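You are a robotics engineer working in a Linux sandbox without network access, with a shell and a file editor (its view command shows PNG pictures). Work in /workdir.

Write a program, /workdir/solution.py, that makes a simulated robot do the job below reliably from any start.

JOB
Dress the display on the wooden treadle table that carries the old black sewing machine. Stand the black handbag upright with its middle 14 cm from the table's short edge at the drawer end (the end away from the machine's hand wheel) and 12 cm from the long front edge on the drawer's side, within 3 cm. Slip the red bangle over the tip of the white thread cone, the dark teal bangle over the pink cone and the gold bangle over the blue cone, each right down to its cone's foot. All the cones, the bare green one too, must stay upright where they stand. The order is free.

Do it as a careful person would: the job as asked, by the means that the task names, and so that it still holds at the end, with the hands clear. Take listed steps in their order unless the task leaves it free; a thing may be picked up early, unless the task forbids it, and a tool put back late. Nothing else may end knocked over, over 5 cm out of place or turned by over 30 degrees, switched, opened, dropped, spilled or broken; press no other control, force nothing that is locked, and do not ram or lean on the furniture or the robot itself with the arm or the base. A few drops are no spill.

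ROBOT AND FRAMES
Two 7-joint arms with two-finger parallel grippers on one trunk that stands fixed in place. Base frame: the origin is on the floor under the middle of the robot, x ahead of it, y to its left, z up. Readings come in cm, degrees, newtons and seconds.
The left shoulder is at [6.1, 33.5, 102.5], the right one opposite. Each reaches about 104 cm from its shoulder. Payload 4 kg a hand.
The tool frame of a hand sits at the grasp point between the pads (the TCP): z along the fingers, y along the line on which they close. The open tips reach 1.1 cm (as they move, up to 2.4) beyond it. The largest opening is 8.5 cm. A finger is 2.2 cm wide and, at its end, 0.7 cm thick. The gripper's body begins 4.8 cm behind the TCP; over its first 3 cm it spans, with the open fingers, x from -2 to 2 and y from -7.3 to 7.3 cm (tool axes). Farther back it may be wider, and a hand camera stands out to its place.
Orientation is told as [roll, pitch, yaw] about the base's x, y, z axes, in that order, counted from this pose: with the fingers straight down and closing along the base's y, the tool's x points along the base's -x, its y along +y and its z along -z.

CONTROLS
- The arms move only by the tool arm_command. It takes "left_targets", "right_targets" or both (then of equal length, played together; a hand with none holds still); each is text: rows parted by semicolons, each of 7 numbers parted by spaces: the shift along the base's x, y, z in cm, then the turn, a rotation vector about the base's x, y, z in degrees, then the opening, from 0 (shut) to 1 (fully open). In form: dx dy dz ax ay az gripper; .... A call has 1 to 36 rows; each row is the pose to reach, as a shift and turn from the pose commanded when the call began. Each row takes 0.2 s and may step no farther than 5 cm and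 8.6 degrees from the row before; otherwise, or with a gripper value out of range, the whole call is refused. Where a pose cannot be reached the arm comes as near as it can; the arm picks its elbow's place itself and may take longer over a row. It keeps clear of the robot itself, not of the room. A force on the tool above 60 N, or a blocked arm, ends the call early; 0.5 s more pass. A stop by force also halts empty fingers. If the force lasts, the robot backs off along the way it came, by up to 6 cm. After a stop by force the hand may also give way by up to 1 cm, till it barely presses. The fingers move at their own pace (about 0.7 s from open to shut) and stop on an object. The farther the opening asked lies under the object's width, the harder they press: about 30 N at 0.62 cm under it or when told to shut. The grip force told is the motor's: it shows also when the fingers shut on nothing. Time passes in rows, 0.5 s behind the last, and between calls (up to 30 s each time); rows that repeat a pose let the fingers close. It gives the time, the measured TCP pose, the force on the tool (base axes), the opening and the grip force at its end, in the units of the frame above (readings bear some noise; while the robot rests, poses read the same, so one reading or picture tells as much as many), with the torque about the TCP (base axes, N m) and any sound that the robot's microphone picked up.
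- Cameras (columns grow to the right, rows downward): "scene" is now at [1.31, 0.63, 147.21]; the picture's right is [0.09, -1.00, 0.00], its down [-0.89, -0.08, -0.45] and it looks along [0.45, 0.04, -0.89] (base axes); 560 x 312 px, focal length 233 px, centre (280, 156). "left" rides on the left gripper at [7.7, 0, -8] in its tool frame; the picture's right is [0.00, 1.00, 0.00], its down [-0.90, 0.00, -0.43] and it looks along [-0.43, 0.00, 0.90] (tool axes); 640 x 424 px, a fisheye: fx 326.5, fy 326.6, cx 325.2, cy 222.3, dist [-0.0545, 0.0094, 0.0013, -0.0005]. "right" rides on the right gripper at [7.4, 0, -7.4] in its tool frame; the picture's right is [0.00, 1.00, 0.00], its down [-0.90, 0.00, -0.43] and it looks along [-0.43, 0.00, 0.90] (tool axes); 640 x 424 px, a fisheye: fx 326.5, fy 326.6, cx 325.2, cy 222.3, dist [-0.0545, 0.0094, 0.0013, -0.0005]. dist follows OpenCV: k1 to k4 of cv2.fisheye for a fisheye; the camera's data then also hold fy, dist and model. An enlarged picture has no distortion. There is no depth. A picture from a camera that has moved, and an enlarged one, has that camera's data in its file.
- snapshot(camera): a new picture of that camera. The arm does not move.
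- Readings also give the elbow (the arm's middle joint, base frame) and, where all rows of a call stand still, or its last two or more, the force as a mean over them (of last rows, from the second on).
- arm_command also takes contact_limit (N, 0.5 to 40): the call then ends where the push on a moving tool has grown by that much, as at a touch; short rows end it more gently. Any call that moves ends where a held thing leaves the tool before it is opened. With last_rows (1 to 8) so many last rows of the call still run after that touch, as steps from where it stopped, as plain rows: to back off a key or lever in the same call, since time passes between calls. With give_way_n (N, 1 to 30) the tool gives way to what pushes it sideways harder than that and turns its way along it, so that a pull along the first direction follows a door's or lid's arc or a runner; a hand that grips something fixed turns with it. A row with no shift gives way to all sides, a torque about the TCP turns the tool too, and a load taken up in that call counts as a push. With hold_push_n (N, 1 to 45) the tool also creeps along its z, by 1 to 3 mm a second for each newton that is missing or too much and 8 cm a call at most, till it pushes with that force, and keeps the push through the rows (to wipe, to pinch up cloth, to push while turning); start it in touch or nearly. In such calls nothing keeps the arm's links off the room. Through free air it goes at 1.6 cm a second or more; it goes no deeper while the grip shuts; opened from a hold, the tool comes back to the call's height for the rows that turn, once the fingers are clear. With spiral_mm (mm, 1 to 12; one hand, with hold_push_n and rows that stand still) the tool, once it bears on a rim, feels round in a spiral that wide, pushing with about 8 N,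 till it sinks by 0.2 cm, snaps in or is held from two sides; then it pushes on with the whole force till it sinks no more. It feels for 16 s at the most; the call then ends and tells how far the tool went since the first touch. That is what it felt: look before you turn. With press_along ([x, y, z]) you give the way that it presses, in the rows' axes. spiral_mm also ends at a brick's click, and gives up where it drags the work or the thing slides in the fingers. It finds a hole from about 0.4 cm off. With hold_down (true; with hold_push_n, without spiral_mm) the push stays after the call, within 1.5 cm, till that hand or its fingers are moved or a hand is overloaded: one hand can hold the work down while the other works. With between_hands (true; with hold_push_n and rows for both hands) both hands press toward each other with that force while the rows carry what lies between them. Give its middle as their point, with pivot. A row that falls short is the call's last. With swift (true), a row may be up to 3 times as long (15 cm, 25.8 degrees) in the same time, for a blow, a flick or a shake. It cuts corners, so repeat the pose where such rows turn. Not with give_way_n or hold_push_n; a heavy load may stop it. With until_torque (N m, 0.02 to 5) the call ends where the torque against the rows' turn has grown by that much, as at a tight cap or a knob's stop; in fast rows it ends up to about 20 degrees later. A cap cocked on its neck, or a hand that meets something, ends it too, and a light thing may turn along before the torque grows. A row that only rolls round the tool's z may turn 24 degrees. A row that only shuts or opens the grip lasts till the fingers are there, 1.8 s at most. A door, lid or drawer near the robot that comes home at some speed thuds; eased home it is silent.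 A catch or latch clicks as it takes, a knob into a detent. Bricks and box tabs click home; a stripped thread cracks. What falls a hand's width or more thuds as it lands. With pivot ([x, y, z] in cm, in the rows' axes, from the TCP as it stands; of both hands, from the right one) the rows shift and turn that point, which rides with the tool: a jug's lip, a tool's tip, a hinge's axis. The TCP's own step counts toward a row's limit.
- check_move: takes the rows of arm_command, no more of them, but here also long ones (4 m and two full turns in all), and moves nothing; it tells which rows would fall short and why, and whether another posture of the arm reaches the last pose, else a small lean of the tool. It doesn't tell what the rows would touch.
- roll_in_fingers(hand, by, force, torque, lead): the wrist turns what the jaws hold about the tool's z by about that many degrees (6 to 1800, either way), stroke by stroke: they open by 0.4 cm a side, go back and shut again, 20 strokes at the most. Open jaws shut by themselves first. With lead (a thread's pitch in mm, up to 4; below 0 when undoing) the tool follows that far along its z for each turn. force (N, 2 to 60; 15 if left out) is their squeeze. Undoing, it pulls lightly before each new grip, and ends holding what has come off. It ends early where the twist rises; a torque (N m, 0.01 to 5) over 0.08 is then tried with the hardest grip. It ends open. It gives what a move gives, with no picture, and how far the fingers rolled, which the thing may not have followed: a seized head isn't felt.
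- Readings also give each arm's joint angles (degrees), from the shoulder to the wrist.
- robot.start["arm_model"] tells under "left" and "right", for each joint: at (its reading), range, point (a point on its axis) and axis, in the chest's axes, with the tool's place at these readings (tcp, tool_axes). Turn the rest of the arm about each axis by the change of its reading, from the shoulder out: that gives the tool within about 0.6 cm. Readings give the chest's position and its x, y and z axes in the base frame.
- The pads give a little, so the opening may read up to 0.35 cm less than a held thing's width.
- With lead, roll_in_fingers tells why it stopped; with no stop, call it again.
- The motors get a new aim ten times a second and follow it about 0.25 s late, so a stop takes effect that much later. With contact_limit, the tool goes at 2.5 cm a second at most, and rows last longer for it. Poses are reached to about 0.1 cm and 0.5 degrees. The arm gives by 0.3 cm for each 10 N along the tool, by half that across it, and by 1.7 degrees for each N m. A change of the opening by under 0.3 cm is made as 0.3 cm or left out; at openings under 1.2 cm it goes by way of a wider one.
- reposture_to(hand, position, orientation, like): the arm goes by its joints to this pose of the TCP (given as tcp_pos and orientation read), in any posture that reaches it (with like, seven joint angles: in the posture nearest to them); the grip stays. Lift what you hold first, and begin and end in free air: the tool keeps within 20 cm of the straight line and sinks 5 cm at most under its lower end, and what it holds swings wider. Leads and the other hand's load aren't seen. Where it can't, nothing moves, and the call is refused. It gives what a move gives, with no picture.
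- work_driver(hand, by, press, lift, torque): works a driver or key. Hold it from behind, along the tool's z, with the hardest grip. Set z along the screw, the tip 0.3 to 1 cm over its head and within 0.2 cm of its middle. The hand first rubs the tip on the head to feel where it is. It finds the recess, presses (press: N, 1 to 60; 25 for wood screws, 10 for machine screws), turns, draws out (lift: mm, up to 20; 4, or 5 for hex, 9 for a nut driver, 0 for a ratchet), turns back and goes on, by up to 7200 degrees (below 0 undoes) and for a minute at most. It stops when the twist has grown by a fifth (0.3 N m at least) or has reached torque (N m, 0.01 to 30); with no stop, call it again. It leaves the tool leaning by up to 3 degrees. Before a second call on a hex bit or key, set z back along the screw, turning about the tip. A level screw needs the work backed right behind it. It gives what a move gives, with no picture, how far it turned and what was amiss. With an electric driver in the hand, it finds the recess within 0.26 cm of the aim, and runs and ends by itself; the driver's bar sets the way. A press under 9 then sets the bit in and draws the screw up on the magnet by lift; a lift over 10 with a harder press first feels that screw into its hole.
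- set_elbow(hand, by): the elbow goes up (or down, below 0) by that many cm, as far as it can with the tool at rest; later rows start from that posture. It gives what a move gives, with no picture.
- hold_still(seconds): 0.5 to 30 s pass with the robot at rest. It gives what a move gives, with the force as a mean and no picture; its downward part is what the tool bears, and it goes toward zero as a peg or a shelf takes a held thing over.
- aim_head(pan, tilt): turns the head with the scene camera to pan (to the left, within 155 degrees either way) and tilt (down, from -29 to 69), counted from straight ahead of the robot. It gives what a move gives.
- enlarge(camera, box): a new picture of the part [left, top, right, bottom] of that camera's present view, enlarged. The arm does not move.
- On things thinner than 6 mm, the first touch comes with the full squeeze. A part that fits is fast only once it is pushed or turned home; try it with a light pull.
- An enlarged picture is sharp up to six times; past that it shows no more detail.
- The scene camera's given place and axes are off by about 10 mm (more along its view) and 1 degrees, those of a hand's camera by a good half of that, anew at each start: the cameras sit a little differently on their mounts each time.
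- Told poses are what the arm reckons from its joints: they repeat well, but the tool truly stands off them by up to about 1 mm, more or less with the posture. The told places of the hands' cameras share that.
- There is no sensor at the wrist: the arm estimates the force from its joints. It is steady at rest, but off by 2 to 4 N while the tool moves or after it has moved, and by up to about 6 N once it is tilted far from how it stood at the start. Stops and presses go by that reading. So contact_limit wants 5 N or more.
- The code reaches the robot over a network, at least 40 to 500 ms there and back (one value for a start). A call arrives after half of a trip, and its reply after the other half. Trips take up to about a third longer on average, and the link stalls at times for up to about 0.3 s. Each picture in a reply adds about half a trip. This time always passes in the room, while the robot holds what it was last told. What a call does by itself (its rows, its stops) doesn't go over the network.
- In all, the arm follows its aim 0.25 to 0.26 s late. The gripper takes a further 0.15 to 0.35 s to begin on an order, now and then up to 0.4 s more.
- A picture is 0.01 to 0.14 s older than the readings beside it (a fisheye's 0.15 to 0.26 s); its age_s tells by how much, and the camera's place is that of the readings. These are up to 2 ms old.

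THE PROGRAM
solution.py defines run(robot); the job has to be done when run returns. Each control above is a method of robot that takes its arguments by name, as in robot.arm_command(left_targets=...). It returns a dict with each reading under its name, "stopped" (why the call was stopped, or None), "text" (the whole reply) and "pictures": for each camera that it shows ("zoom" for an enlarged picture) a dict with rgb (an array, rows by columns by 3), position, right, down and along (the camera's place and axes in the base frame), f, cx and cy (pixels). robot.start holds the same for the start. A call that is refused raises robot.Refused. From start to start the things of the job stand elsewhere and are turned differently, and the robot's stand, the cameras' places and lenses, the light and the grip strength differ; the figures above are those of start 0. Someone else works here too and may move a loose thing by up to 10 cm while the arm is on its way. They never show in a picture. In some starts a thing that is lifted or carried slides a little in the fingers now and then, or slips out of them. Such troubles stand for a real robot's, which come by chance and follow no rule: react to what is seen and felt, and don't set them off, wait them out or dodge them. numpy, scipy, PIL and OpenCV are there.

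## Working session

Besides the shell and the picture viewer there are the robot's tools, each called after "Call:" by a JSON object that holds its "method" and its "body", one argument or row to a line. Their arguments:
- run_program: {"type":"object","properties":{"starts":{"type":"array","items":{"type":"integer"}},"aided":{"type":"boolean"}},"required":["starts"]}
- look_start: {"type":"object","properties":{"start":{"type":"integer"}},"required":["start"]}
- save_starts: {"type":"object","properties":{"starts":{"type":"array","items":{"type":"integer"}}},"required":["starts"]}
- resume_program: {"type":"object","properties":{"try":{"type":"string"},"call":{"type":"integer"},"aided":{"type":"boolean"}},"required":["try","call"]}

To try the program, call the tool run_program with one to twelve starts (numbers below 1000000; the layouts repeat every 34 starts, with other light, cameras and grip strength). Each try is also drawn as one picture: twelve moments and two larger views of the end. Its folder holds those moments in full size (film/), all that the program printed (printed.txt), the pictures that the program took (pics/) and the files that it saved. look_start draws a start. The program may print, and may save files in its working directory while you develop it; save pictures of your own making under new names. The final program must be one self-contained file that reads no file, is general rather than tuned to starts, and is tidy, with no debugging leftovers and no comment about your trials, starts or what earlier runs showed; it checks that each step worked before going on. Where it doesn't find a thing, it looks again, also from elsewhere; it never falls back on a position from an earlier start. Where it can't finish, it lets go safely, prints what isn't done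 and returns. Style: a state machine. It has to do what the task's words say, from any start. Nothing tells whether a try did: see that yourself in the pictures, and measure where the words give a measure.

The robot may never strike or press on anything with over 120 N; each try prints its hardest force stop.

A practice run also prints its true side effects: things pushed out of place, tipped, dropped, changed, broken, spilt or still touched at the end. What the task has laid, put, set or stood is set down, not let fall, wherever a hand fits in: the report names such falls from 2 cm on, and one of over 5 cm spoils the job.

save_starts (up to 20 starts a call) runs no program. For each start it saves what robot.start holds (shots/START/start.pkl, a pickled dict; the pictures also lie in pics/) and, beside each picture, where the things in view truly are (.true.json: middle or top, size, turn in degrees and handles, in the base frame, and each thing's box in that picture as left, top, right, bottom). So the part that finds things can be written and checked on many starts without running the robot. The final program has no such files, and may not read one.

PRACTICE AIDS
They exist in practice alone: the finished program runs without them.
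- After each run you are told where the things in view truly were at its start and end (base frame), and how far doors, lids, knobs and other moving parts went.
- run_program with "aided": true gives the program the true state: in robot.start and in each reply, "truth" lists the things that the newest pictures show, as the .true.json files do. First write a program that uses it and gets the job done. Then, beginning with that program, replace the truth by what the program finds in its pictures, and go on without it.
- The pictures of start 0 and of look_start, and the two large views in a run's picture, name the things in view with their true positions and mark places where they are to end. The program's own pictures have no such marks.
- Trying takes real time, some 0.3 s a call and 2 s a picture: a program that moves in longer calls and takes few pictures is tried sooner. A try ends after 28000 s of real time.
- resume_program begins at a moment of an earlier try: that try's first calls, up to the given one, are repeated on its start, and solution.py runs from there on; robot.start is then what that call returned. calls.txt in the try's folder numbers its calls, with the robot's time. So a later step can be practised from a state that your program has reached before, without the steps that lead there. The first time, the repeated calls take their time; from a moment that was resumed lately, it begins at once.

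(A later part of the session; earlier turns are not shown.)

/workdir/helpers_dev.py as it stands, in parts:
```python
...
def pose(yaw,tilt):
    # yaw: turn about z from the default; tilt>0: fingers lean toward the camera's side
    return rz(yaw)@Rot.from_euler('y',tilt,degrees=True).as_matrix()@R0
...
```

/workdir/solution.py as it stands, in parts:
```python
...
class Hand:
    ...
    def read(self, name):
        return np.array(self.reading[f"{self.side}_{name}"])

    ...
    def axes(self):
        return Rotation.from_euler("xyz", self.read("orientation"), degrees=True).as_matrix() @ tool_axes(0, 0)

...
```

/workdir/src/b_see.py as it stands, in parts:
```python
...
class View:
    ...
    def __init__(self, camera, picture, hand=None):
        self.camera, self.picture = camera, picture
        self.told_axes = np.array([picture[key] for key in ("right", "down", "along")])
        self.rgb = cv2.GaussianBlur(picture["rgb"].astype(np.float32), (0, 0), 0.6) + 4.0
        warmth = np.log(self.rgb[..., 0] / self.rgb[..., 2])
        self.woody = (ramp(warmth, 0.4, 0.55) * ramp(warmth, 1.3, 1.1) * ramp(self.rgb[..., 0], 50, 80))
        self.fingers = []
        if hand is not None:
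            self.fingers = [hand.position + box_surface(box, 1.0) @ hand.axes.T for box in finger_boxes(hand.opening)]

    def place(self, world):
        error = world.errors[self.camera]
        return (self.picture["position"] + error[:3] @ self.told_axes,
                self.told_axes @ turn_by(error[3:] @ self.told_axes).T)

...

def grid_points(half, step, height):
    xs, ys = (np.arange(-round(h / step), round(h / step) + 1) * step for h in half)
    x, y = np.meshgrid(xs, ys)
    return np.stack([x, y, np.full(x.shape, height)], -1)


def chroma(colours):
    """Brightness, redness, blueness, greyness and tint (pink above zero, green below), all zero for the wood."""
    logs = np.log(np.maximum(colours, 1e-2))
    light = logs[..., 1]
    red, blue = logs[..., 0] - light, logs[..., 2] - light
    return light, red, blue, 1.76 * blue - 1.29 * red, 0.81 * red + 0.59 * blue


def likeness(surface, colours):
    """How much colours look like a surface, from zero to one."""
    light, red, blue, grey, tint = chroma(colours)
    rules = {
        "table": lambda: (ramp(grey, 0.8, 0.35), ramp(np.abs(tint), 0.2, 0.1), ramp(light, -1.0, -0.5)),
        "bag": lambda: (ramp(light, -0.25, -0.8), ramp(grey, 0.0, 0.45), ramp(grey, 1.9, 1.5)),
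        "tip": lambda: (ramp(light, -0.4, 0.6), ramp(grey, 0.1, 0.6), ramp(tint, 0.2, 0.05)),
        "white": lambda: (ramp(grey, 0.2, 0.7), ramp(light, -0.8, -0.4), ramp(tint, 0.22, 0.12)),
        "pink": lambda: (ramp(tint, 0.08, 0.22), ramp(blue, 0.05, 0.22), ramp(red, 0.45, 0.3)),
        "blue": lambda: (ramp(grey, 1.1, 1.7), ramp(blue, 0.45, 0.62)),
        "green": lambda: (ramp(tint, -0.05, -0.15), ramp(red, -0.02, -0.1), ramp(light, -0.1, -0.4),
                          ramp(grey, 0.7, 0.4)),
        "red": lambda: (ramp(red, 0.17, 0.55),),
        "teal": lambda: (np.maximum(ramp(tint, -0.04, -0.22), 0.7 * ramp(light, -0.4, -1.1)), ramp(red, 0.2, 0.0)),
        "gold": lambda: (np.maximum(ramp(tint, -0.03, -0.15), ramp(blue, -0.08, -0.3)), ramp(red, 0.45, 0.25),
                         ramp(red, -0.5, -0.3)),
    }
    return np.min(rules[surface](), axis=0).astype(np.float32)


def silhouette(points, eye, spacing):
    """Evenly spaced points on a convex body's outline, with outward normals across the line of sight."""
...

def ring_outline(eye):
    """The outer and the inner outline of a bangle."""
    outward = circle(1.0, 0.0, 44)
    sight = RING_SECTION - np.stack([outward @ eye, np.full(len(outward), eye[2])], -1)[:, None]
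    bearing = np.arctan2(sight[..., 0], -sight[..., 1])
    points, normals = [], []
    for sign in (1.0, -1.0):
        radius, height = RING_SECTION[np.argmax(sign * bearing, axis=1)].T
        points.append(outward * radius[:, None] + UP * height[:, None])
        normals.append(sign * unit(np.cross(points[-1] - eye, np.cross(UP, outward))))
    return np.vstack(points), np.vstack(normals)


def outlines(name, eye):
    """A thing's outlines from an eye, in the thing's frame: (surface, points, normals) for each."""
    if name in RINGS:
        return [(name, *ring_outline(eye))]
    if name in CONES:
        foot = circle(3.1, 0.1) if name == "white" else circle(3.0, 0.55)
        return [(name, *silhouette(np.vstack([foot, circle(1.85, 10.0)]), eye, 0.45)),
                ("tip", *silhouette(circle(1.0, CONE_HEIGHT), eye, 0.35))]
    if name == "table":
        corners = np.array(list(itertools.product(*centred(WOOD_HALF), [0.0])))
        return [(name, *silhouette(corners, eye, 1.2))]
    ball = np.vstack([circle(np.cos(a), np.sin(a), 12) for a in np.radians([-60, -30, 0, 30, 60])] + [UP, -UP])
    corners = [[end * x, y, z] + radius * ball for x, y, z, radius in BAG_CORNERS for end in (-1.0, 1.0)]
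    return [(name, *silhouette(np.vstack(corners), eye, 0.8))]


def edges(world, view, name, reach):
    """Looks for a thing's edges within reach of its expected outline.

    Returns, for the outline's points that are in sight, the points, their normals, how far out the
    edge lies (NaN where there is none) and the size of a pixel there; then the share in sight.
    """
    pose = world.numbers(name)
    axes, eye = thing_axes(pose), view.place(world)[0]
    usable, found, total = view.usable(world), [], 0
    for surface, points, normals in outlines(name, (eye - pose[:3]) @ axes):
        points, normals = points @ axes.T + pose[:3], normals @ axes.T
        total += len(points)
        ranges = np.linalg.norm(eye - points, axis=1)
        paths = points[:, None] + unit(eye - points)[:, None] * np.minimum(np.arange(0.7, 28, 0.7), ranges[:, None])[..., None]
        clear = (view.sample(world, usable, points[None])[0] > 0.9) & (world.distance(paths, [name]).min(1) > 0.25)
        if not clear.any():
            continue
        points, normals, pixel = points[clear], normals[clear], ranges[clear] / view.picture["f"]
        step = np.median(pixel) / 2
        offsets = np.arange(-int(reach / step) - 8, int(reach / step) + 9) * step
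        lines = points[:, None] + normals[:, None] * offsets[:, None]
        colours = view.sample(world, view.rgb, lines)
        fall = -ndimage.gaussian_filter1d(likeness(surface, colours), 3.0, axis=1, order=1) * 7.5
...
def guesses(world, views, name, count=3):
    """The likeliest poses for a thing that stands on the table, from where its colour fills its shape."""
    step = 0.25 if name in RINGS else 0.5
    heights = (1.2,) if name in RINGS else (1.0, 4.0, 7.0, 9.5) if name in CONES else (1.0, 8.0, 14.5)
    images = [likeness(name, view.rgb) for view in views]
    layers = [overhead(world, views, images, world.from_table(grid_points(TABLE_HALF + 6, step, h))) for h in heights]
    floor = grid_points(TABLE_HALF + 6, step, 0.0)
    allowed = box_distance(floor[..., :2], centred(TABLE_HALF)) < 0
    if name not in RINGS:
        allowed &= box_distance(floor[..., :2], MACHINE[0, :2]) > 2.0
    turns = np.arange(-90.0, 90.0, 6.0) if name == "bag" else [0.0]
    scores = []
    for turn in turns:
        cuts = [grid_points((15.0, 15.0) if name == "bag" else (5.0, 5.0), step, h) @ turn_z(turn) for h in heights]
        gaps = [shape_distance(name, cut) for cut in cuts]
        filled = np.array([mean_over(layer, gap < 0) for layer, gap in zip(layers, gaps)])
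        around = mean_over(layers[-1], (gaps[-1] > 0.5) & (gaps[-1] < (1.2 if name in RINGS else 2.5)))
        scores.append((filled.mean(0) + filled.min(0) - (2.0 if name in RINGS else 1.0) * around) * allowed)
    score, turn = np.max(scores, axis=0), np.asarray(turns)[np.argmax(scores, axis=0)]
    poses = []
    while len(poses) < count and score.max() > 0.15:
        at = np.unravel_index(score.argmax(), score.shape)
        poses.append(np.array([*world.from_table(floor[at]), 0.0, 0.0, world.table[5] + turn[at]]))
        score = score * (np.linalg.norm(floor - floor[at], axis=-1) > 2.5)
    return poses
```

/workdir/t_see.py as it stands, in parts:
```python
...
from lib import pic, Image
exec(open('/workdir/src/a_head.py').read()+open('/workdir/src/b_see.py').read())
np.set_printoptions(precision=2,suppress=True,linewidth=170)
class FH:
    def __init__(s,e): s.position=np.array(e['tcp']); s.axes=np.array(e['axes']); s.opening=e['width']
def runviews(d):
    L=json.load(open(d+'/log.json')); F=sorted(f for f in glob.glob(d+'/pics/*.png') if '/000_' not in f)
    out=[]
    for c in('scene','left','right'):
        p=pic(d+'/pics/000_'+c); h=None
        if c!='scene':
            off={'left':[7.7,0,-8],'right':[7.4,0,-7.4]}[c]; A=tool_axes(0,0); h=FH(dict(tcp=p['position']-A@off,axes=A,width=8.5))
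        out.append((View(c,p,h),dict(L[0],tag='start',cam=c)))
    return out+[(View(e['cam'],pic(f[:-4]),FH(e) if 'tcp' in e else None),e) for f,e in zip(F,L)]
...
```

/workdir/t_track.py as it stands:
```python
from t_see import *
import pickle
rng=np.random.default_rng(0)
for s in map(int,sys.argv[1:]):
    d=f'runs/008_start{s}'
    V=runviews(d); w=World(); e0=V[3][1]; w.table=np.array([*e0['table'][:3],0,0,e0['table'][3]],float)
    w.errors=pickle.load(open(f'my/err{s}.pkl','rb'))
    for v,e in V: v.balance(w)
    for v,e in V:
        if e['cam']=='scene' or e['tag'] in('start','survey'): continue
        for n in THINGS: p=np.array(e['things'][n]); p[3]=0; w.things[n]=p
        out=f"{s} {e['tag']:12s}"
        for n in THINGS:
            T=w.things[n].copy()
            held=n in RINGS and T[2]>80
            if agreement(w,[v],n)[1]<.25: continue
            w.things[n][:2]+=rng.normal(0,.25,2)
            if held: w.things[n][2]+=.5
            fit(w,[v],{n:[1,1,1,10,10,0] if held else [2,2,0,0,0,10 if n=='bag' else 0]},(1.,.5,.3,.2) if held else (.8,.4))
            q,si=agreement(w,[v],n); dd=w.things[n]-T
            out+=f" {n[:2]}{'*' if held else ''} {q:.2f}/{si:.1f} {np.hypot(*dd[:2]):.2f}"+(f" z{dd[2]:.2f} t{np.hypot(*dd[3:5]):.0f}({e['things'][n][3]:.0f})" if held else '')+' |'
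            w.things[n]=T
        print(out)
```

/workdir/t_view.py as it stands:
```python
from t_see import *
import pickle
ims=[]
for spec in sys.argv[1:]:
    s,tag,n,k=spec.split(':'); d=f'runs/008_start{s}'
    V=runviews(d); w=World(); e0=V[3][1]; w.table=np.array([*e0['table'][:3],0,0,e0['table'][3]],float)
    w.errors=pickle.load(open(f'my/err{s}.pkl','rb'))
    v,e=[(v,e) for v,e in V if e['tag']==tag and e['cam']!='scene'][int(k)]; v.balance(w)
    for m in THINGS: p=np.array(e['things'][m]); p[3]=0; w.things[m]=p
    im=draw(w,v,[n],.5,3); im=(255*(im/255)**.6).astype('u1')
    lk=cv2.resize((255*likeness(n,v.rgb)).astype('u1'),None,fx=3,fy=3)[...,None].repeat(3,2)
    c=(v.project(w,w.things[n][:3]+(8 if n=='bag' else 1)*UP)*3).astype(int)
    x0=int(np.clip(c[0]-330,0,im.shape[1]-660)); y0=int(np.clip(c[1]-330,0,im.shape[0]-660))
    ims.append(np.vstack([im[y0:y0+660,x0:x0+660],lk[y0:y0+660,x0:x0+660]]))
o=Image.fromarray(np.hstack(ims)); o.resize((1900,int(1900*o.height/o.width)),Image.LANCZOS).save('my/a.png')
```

```bash
cd /workdir && cp solution.py my/old_aided.py && cat > src/a_head.py <<'EOF'
"""Dresses the display on the treadle table: the handbag to its place, three bangles onto their cones.

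The left hand carries the bag just above the table. The right hand takes each bangle across its
outside, leaning so far that the cone passes in front of the palm, and lowers it till it sits.
Everything is found by fitting known shapes to the pictures; the same fit calibrates the cameras.

Lengths are in cm and angles in degrees. A pose is (x, y, z, roll, pitch, yaw), of a thing's foot or
of a hand's TCP. The table's frame has its origin in the middle of the top, x toward the hand wheel's
end and y toward the back.
"""
import itertools

import cv2
import numpy as np
from scipy import ndimage, sparse
from scipy.sparse.csgraph import dijkstra
from scipy.spatial import ConvexHull
from scipy.spatial.transform import Rotation

UP = np.array([0.0, 0.0, 1.0])

# Shapes of the things.
TABLE_HEIGHT = 76.0
TABLE_HALF = np.array([38.0, 22.0])
WOOD_HALF = np.array([37.3, 21.2])
BAG_HALF, BAG_HEIGHT = np.array([11.75, 3.5]), 15.5
BAG_CORNERS = [(9.85, -1.6, 1.8, 1.8), (9.85, 1.6, 1.8, 1.8), (9.85, 1.6, 13.85, 1.8),  # the body's and the flap's,
               (10.3, -2.75, 14.55, 1.2), (10.8, -3.6, 6.0, 0.3)]  # at one end: middle and radius of the rounding
RING_RADIUS, RING_HEIGHT = 3.5, 1.8
RING_SECTION = np.array([(3.1, 0.0), (3.35, 0.0), (3.47, 0.5), (3.5, 0.9), (3.47, 1.3), (3.35, 1.8), (3.1, 1.8)])
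RING_SEAT = 2.15  # height at which a bangle's bore meets the foot of a cone
CONE_RADIUS, CONE_HEIGHT = 3.2, 11.5
MACHINE = np.array([[(-16.5, 22.8), (2.5, 20.5), (-5.0, 1.6)],  # bed, body and hand wheel, in the table's frame
                    [(-16.5, 20.0), (6.0, 16.0), (-5.0, 20.0)],
                    [(20.0, 29.0), (4.3, 18.7), (-5.0, 20.5)]])

# The job.
BAG_GOAL = np.array([14.0, 12.0]) - TABLE_HALF
BAG_TOLERANCE = 2.4
PAIRS = {"red": "white", "teal": "pink", "gold": "blue"}
RINGS = tuple(PAIRS)
CONES = (*PAIRS.values(), "green")
THINGS = ("bag", *CONES, *RINGS)

# The robot.
FULL_OPENING, RING_OPENING, RELEASE_OPENING, HELD_OPENING = 8.5, 8.0, 7.8, 6.95
PAD_CORNER = np.array([-1.1, 0.0, 1.6])  # lowest point of a leaning hand, in the tool frame
RIGHT_SHOULDER = np.array([6.1, -33.5, 102.5])
WRIST_BACK = 31.0
LEANING_POSTURE = [10.0, 25.0, 0.0, 125.0, 10.0, -20.0, -10.0]  # leaves the leaning right hand room to turn

# How things are held and carried.
RING_TILT = 48.0
RING_GRIP_HEIGHT = 0.25
RING_CARRY_HEIGHT = CONE_HEIGHT + 2.1
BAG_GRIP_HEIGHT, BAG_LIFT = 13.7, 1.5
MAX_ATTEMPTS, MAX_SEARCHES, MAX_TROUBLES = 9, 6, 40

# Poses of the hands in the table's frame.
PARKING = {"left": (-36, -16, 42, 0, 10, 130), "right": (42, -18, 32, 0, 35, -90)}
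VIEWPOINTS = {"left": [(-22, -8, 32, 0, 10, 160), (-16, -16, 30, 0, 25, 250), (-8, -8, 34, 0, 10, 180)],
              "right": [(26, -21, 21, 0, 35, -90), (20, -13, 27, 0, 15, -10), (22, -7, 27, 0, 25, -90)]}


# ---------------------------------------------------------------------------- geometry

def turn_z(degrees):
    c, s = np.cos(np.radians(degrees)), np.sin(np.radians(degrees))
    return np.array([[c, -s, 0.0], [s, c, 0.0], [0.0, 0.0, 1.0]])


def thing_axes(pose):
    return Rotation.from_euler("xyz", pose[3:], degrees=True).as_matrix()


def tool_axes(pose):
    return thing_axes(pose) @ np.diag([-1.0, 1.0, -1.0])


def shifted(pose, shift):
    return np.concatenate([pose[:3] + shift, pose[3:]])


def apart(one, other):
    """Level distance between two poses or points."""
    return np.hypot(one[0] - other[0], one[1] - other[1])


def wrap(degrees, period=360.0):
    return (degrees + period / 2) % period - period / 2


def unit(vectors):
    return vectors / np.linalg.norm(vectors, axis=-1, keepdims=True)


def ramp(values, low, high):
    return np.clip((values - low) / (high - low), 0.0, 1.0)


def circle(radius, height, count=40):
    angles = np.arange(count) * 2 * np.pi / count
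    return np.stack([radius * np.cos(angles), radius * np.sin(angles), np.full(count, height)], -1)


def grid_points(half, step, height):
    x, y = np.meshgrid(*(np.arange(-round(h / step), round(h / step) + 1) * step for h in half))
    return np.stack([x, y, np.full(x.shape, height)], -1)


def centred(half):
    return np.stack([-half, half], -1)


def box_distance(points, box):
    """Signed distance from points to a box given as (from, to) for each axis."""
    excess = np.maximum(box[:, 0] - points, points - box[:, 1])
    return np.linalg.norm(np.maximum(excess, 0), axis=-1) + np.minimum(excess.max(-1), 0)


def box_surface(box, step):
    grid = np.stack(np.meshgrid(*[np.linspace(a, b, int(np.ceil((b - a) / step)) + 1) for a, b in box],
                                indexing="ij"), -1)
    shell = np.ones(grid.shape[:3], bool)
    shell[1:-1, 1:-1, 1:-1] = False
    return grid[shell]


def shape_distance(name, points):
    """Signed distance from points, given in a thing's own frame, to that thing."""
    radial, height = np.hypot(points[..., 0], points[..., 1]), points[..., 2]
    if name in CONES:
        radius = np.interp(height, [0.5, 10.0, CONE_HEIGHT], [CONE_RADIUS, 1.85, 1.0])
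        sideways, above = radial - radius, height - CONE_HEIGHT
    elif name in RINGS:
        sideways, above = np.abs(radial - RING_RADIUS + 0.22) - 0.22, np.abs(height - RING_HEIGHT / 2) - RING_HEIGHT / 2
    else:
        sideways, above = box_distance(points[..., :2], centred(BAG_HALF)), height - BAG_HEIGHT
    return np.where((sideways > 0) & (above > 0), np.hypot(sideways, above), np.maximum(sideways, above))


def finger_boxes(opening):
    """The pads, fingers, knuckles and palm as boxes in the tool frame."""
    inner = opening / 2
    finger = np.array([[(-1.1, 1.1), (inner, inner + 0.7), (-2.3, 1.5)],
                       [(-1.1, 1.1), (inner + 0.7, inner + 1.4), (-2.5, 0.9)],
                       [(-1.4, 1.4), (inner - 0.8, 7.3), (-4.8, -2.5)]])
    other = finger.copy()
    other[:, 1] = -finger[:, 1, ::-1]
    return [*finger, *other, np.array([(-1.6, 1.6), (-7.3, 7.3), (-9.5, -4.8)])]


def hand_surface(opening):
    """Points all over the hand, with its wrist and the housings on it, in the tool frame."""
    housings = np.array([[(-3.7, 3.7), (-3.7, 3.7), (-WRIST_BACK, -9.5)],
                         [(-5.3, -2.7), (-2.5, 2.5), (-12.3, -7.6)],
                         [(6.3, 9.8), (-1.7, 1.7), (-11.5, -7.7)],
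                         [(3.7, 8.1), (-4.8, 4.8), (-17.7, -13.0)]])
    return np.vstack([box_surface(box, 0.6) for box in finger_boxes(opening)]
                     + [box_surface(box, 1.5) for box in housings])


class World:
    """What is known of the table, of the things on it and of the cameras' mounting errors."""

    def __init__(self):
        self.table = None
        self.things = {}
        self.errors = {camera: np.zeros(6) for camera in ("left", "right", "scene")}

    def numbers(self, key):
        return self.table if key == "table" else self.errors[key] if key in self.errors else self.things[key]

    def to_table(self, points):
        return (np.asarray(points) - self.table[:3]) @ turn_z(self.table[5])

    def from_table(self, points):
        return np.asarray(points, float) @ turn_z(self.table[5]).T + self.table[:3]

    def pose_from_table(self, pose):
        return np.array([*self.from_table(pose[:3]), pose[3], pose[4], pose[5] + self.table[5]])

    def height(self, pose):
        return pose[2] - self.table[2]

    def missing(self):
        return [name for name in THINGS if name not in self.things]

    def distance_to(self, name, points):
        return shape_distance(name, (points - self.things[name][:3]) @ thing_axes(self.things[name]))

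    def distance(self, points, skip=()):
        """Distance from each point to the nearest of the machine and the known things."""
        local = self.to_table(points)
        return np.min([box_distance(local, box) for box in MACHINE]
                      + [self.distance_to(name, points) for name in self.things if name not in skip], axis=0)

    def clearance(self, surface, pose, skip=()):
        """The room left round a surface that is given in the tool frame, with the hand at a pose."""
        return self.distance(pose[:3] + surface @ tool_axes(pose).T, skip).min()

    def seat(self, cone):
        """The pose of a bangle that sits on a cone."""
        return np.array([*(self.things[cone][:3] + RING_SEAT * UP), 0.0, 0.0, 0.0])

    def cone_under(self, ring):
        """The cone that stands inside a bangle, if any."""
        return next((cone for cone in CONES
                     if cone in self.things and apart(self.things[ring], self.things[cone]) < 2.0), None)
EOF
python3 - <<'EOF'
s=open('/workdir/src/b_see.py').read()
s=s.replace('''            self.fingers = [hand.position + box_surface(box, 1.0) @ hand.axes.T for box in finger_boxes(hand.opening)]''',
'''            self.fingers = [hand.pose[:3] + box_surface(box, 1.0) @ tool_axes(hand.pose).T
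                            for box in finger_boxes(hand.opening)]''')
s=s.replace('''        return (self.picture["position"] + error[:3] @ self.told_axes,
                self.told_axes @ turn_by(error[3:] @ self.told_axes).T)''','''        turn = Rotation.from_rotvec(error[3:] @ self.told_axes, degrees=True)
        return self.picture["position"] + error[:3] @ self.told_axes, turn.apply(self.told_axes)''')
a=s.index('def grid_points'); b=s.index('def chroma')
s=s[:a]+s[b:]
s=s.replace('''"bag": lambda: (ramp(light, -0.25, -0.8), ramp(grey, 0.0, 0.45), ramp(grey, 1.9, 1.5)),''',
'''"bag": lambda: (ramp(light, -0.25, -0.8), np.maximum(ramp(grey, 0.0, 0.45), 0.7 * ramp(light, -0.7, -1.3)),
                        ramp(grey, 1.9, 1.5)),''')
s=s.replace('''        foot = circle(3.1, 0.1) if name == "white" else circle(3.0, 0.55)
        return [(name, *silhouette(np.vstack([foot, circle(1.85, 10.0)]), eye, 0.45)),
                ("tip", *silhouette(circle(1.0, CONE_HEIGHT), eye, 0.35))]''','''        foot, shoulder, tip = circle(3.0, 0.55), circle(1.85, 10.0), circle(1.0, CONE_HEIGHT)
        if name == "white":  # its thread is not told from the card core
            foot, tip = circle(3.1, 0.1), np.vstack([shoulder, tip])
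        return [(name, *silhouette(np.vstack([foot, shoulder]), eye, 0.45)), ("tip", *silhouette(tip, eye, 0.35))]''')
s=s.replace('''def ring_outline(eye):
    """The outer and the inner outline of a bangle."""
    outward = circle(1.0, 0.0, 44)
    sight = RING_SECTION - np.stack([outward @ eye, np.full(len(outward), eye[2])], -1)[:, None]
    bearing = np.arctan2(sight[..., 0], -sight[..., 1])
    points, normals = [], []
    for sign in (1.0, -1.0):
        radius, height = RING_SECTION[np.argmax(sign * bearing, axis=1)].T
        points.append(outward * radius[:, None] + UP * height[:, None])
        normals.append(sign * unit(np.cross(points[-1] - eye, np.cross(UP, outward))))
    return np.vstack(points), np.vstack(normals)
''','''def ring_outline(eye, side):
    """The outer (side 1) or the inner (side -1) outline of a bangle."""
    outward = circle(1.0, 0.0, 44)
    sight = RING_SECTION - np.stack([outward @ eye, np.full(len(outward), eye[2])], -1)[:, None]
    radius, height = RING_SECTION[np.argmax(side * np.arctan2(sight[..., 0], -sight[..., 1]), axis=1)].T
    points = outward * radius[:, None] + UP * height[:, None]
    return points, side * unit(np.cross(points - eye, np.cross(UP, outward)))
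''')
s=s.replace('''def outlines(name, eye):''','''def outlines(name, eye, raised):''')
s=s.replace('''    if name in RINGS:
        return [(name, *ring_outline(eye))]''','''    if name in RINGS:  # the inside of a raised bangle mirrors whatever is under it
        return [(name, *ring_outline(eye, side)) for side in ((1,) if raised else (1, -1))]''')
s=s.replace('outlines(name, (eye - pose[:3]) @ axes):','outlines(name, (eye - pose[:3]) @ axes, world.height(pose) > 1.9):')
s=s.replace('''        paths = points[:, None] + unit(eye - points)[:, None] * np.minimum(np.arange(0.7, 28, 0.7), ranges[:, None])[..., None]
''','''        stations = np.minimum(np.arange(0.7, 28.0, 0.7), ranges[:, None])
        paths = points[:, None] + unit(eye - points)[:, None] * stations[..., None]
''')
s=s.replace('''poses.append(np.array([*world.from_table(floor[at]), 0.0, 0.0, world.table[5] + turn[at]]))''','''poses.append(np.array([*world.from_table(floor[at]), 0.0, 0.0, world.table[5] + turn[at] if name == "bag" else 0.0]))''')
open('/workdir/src/b_see.py','w').write(s)
s=open('/workdir/t_see.py').read()
s=s.replace('''s.position=np.array(e['tcp']); s.axes=np.array(e['axes']); s.opening''','''s.pose=np.array([*e['tcp'],*Rotation.from_matrix(np.array(e['axes'])@np.diag([-1,1,-1])).as_euler('xyz',degrees=True)]); s.opening''').replace('A=tool_axes(0,0)','A=tool_axes(np.zeros(6))')
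open('/workdir/t_see.py','w').write(s)
s=open('/workdir/t_track.py').read()
s=s.replace('[1,1,1,10,10,0] if held','[1,1,1,0,0,0] if held')
open('/workdir/t_track.py','w').write(s)
EOF
python3 t_track.py 1 7 9 23 33 > my/track.txt; grep -E "over|half|lifted" my/track.txt | grep -v "bag lifted" | sed -E 's/^([0-9]+ [a-z]+ [a-z]+).* ([a-z]+\* [^|]*)\|.*/\1 \2/' | cut -c1-70 | paste - - - ; python3 - <<'EOF'
import re,collections,numpy as np
D=collections.defaultdict(list)
for l in open('/workdir/my/track.txt'):
    for n,q,s,e in re.findall(r' (\w\w) (\d\.\d\d)/(\d\.\d) (\d+\.\d\d)',l): D[n].append((float(q),float(s),float(e),l[:15]))
for n,v in D.items():
    print(n,len(v),np.percentile([x[0] for x in v],[0,5,25,50]),np.percentile([x[2] for x in v],[50,95,100]),sorted(v)[:4])
EOF
```

```text
1 red lifted re* 0.90/0.5 0.39 z-0.27 t0(0) 	1 red over re* 1.00/0.5 0.22 z-0.35 t0(0) 	1 red half re* 0.91/0.5 0.32 z-0.21 t0(0) 
1 teal lifted te* 0.91/0.5 0.39 z-0.20 t0(0) 	1 teal over te* 0.95/0.5 0.30 z-0.20 t0(0) 	1 teal half te* 0.95/0.5 0.29 z-0.08 t0(0) 
1 gold lifted go* 0.91/0.5 0.34 z-0.22 t0(1) 	1 gold over go* 0.95/0.5 0.33 z-0.12 t0(0) 	1 gold half go* 0.95/0.5 0.25 z-0.15 t0(0) 
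7 red lifted re* 1.00/0.5 0.15 z-0.16 t0(0) 	7 red over re* 1.00/0.5 0.14 z-0.08 t0(0) 	7 red half re* 1.00/0.5 0.15 z-0.11 t0(0) 
7 teal lifted te* 1.00/0.5 0.13 z-0.15 t0(1) 	7 teal over te* 0.91/0.5 0.10 z-0.18 t0(0) 	7 teal half te* 0.91/0.5 0.12 z-0.06 t0(1) 
7 gold lifted go* 0.96/0.5 0.16 z-0.22 t0(0) 	7 gold over go* 1.00/0.5 0.20 z-0.15 t0(0) 	7 gold half go* 1.00/0.5 0.19 z-0.14 t0(0) 
9 red lifted re* 1.00/0.6 0.18 z-0.22 t0(0) 	9 red over re* 1.00/0.6 0.22 z-0.22 t0(0) 	9 red half re* 1.00/0.6 0.21 z-0.27 t0(0) 
9 teal lifted te* 1.00/0.6 0.17 z-0.21 t0(1) 	9 teal over te* 1.00/0.6 0.11 z-0.15 t0(1) 	9 teal half te* 1.00/0.6 0.08 z-0.17 t0(0) 
9 gold lifted go* 1.00/0.5 0.20 z-0.21 t0(0) 	9 gold over go* 1.00/0.6 0.22 z-0.18 t0(0) 	9 gold half go* 1.00/0.6 0.25 z-0.15 t0(0) 
23 red lifted re* 1.00/0.6 0.07 z-0.03 t0(1) 	23 red over re* 1.00/0.6 0.10 z-0.05 t0(1) 	23 red half re* 1.00/0.6 0.07 z-0.03 t0(1) 
23 teal lifted  wh 0.86/0.8 0.04 | pi 0.74/1.0 0.06 | bl 0.86/1.0 0.13	23 teal lifted te* 1.00/0.7 0.09 z-0.04 t0(2) 	23 teal over    wh 0.89/0.7 0.26 | pi 0.42/0.8 0.19 | bl 0.79/1.0 0.08
23 teal lifted te* 1.00/0.5 0.13 z-0.02 t0(0) 	23 teal over te* 0.96/0.5 0.14 z-0.03 t0(1) 	23 teal half te* 0.92/0.5 0.14 z0.02 t0(0) 
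23 gold lifted go* 1.00/0.6 0.14 z-0.06 t0(0) 	23 gold over go* 0.96/0.6 0.05 z-0.02 t0(0) 	23 gold half go* 1.00/0.6 0.09 z-0.06 t0(0) 
33 red lifted re* 1.00/0.5 0.22 z-0.29 t0(0) 	33 red over re* 0.92/0.5 0.04 z-0.28 t0(0) 	33 red half re* 0.92/0.5 0.08 z-0.21 t0(0) 
33 teal lifted te* 1.00/0.5 0.13 z-0.25 t0(1) 	33 teal over te* 0.96/0.6 0.09 z-0.20 t0(0) 	33 teal half te* 0.92/0.6 0.15 z-0.22 t0(0) 
33 gold lifted go* 0.92/0.5 0.15 z-0.21 t0(0) 	33 gold over go* 0.86/0.5 0.16 z-0.26 t0(0) 	33 gold half go* 0.91/0.5 0.17 z-0.19 t0(0) 
ba 36 [0.49   0.8125 0.8775 0.94  ] [1.145  1.7325 1.84  ] [(0.49, 0.5, 1.34, '33 final       '), (0.79, 0.4, 1.71, '9 gold over    '), (0.82, 0.3, 1.56, '9 gold above   '), (0.82, 0.5, 1.68, '7 final        ')]
wh 102 [0.63   0.7905 0.86   0.89  ] [0.12   0.2795 0.38  ] [(0.63, 0.8, 0.32, '1 red half     '), (0.75, 0.9, 0.12, '33 red half    '), (0.78, 0.5, 0.17, '33 teal half   '), (0.79, 0.2, 0.19, '1 teal done    ')]
gr 19 [0.54 0.63 0.76 0.84] [0.36  1.109 1.28 ] [(0.54, 0.5, 0.13, '23 bag carried '), (0.64, 0.4, 0.11, '7 bag carried  '), (0.69, 1.0, 0.1, '23 bag done    '), (0.74, 0.8, 0.06, '33 bag done    ')]
pi 103 [0.38  0.683 0.78  0.86 ] [0.14  0.337 0.42 ] [(0.38, 0.7, 0.08, '23 teal done   '), (0.42, 0.8, 0.19, '23 teal over   '), (0.55, 0.7, 0.17, '23 red over    '), (0.63, 0.7, 0.17, '9 gold over    ')]
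re 77 [0.79 0.9  0.95 1.  ] [0.13  0.326 0.46 ] [(0.79, 0.3, 0.29, '9 gold half    '), (0.84, 0.5, 0.05, '7 bag carried  '), (0.87, 0.7, 0.13, '9 final        '), (0.9, 0.5, 0.11, '7 teal done    ')]
te 70 [0.64  0.758 0.95  0.98 ] [0.125  0.2655 0.4   ] [(0.64, 0.7, 0.18, '33 teal near   '), (0.64, 0.9, 0.09, '23 teal near   '), (0.69, 0.8, 0.08, '23 teal near   '), (0.74, 0.8, 0.07, '23 teal near   ')]
bl 98 [0.61   0.687  0.7825 0.89  ] [0.165 0.353 0.56 ] [(0.61, 0.6, 0.1, '23 teal lifted '), (0.65, 0.6, 0.06, '9 teal half    '), (0.65, 0.8, 0.07, '7 final        '), (0.67, 0.5, 0.06, '9 teal over    ')]
go 52 [0.68   0.84   0.9075 0.95  ] [0.085  0.2245 0.37  ] [(0.68, 0.7, 0.03, '9 final        '), (0.78, 0.9, 0.08, '7 red near     '), (0.84, 0.7, 0.13, '33 final       '), (0.84, 0.7, 0.17, '1 final        ')]
```

```bash
cd /workdir && grep " ba " my/track.txt | sed -E 's/^(.{15}).*( ba [^|]*)\|.*/\1 \2/' | paste - - - - ; python3 t_view.py "7:final:bag:0" "9:gold over:bag:0" "23:survey:bag:3" "7:survey:bag:2" "33:final:bag:0"
```

```text
1 bag above    ba 1.00/1.0 0.24 |	1 bag near     ba 0.94/0.6 0.53 |	1 bag lifted   ba 0.86/0.3 0.25 |	1 bag carried  ba 0.94/0.3 0.39 | wh 1.00/0.4 0.13 | gr 0.76/0.5 0.01 |
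1 bag done     ba 1.00/1.0 0.07 | wh 0.95/1.0 0.08 | pi 0.96/0.7 0.35 | gr 0.80/0.9 0.09 | re 0.95/1.0 0.10 | te 0.95/0.9 0.06 |	1 final        ba 0.86/0.5 1.13 | wh 0.95/0.7 0.38 | pi 0.80/0.7 0.14 | bl 0.78/0.7 0.04 | re 0.94/0.7 0.32 | te 0.97/0.7 0.23 | go 0.84/0.7 0.17 |	7 bag above    ba 0.97/0.9 0.11 | wh 1.00/1.0 0.05 |	7 bag near     ba 0.94/0.5 0.46 | wh 0.89/0.5 0.02 |
7 bag done     ba 1.00/1.0 0.05 | wh 0.93/1.0 0.05 | pi 0.96/0.7 0.42 | gr 0.76/0.9 0.09 | re 0.98/1.0 0.05 | te 0.93/0.9 0.05 |	7 red half     ba 1.00/0.2 1.16 | wh 0.85/0.8 0.18 | re* 1.00/0.5 0.15 z-0.11 t0(0) |	7 teal above   ba 1.00/0.3 1.57 | wh 0.94/0.9 0.02 | pi 0.93/1.0 0.13 | bl 0.79/1.0 0.15 | re 1.00/0.7 0.11 | te 1.00/0.7 0.10 |	7 gold over    ba 1.00/0.4 1.84 | wh 0.88/0.9 0.08 | pi 0.80/0.6 0.23 | bl 0.93/0.8 0.17 | re 0.93/0.7 0.09 | te 1.00/0.3 0.13 | go* 1.00/0.5 0.20 z-0.15 t0(0) |
7 gold done    ba 0.94/0.5 1.80 | wh 0.89/0.9 0.07 | pi 0.87/0.6 0.21 | bl 0.92/0.6 0.18 | re 0.93/0.7 0.08 | te 1.00/0.4 0.19 | go 0.90/0.7 0.16 |	7 final        ba 0.82/0.5 1.68 | wh 0.92/0.9 0.10 | pi 0.86/0.7 0.16 | bl 0.65/0.8 0.07 | re 0.90/0.7 0.06 | te 0.97/0.7 0.12 | go 0.90/0.7 0.10 |	9 bag above    ba 1.00/1.0 0.37 |	9 bag near     ba 0.87/0.5 0.23 |
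9 bag done     ba 1.00/1.0 0.31 | gr 0.90/1.0 0.50 |	9 gold above   ba 0.82/0.3 1.56 | wh 0.92/0.9 0.11 | pi 0.78/0.7 0.07 | bl 0.88/1.0 0.13 | gr 1.00/0.3 0.69 | re 0.97/0.7 0.23 | te 1.00/0.7 0.15 | go 1.00/0.8 0.09 |	9 gold over    ba 0.79/0.4 1.71 | wh 0.88/0.8 0.10 | pi 0.63/0.7 0.17 | bl 0.95/1.0 0.18 | gr 1.00/0.3 0.67 | re 0.96/0.6 0.28 | te 0.91/0.2 0.14 | go* 1.00/0.6 0.22 z-0.18 t0(0) |	9 gold done    ba 0.94/0.5 1.26 | wh 0.88/0.9 0.21 | pi 0.73/0.6 0.19 | bl 0.76/0.8 0.20 | gr 0.78/0.5 0.66 | re 0.97/0.7 0.29 | te 0.92/0.5 0.27 | go 1.00/0.8 0.16 |
9 final        ba 0.95/0.5 1.16 | wh 0.97/0.7 0.13 | pi 0.79/0.7 0.05 | bl 0.67/0.7 0.13 | gr 1.00/0.5 0.36 | re 0.87/0.7 0.13 | te 1.00/0.7 0.01 | go 0.68/0.7 0.03 |	23 bag above     ba 1.00/1.0 0.09 	23 bag near      ba 0.88/0.6 0.47 	23 bag done      ba 1.00/1.0 0.09 
23 teal above    ba 0.90/0.4 1.54 	23 teal lifted   ba 0.94/0.4 1.56 	23 teal over     ba 0.97/0.4 1.43 	23 teal done     ba 0.93/0.5 1.38 
23 gold above    ba 0.89/0.4 1.71 	23 gold lifted   ba 1.00/0.3 1.71 	23 final         ba 0.83/0.5 1.55 	33 bag above     ba 0.98/1.0 0.18 
33 bag near      ba 0.97/0.5 0.47 	33 bag done      ba 1.00/1.0 0.17 	33 teal above    ba 0.83/0.3 1.32 	33 final         ba 0.49/0.5 1.34 
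```

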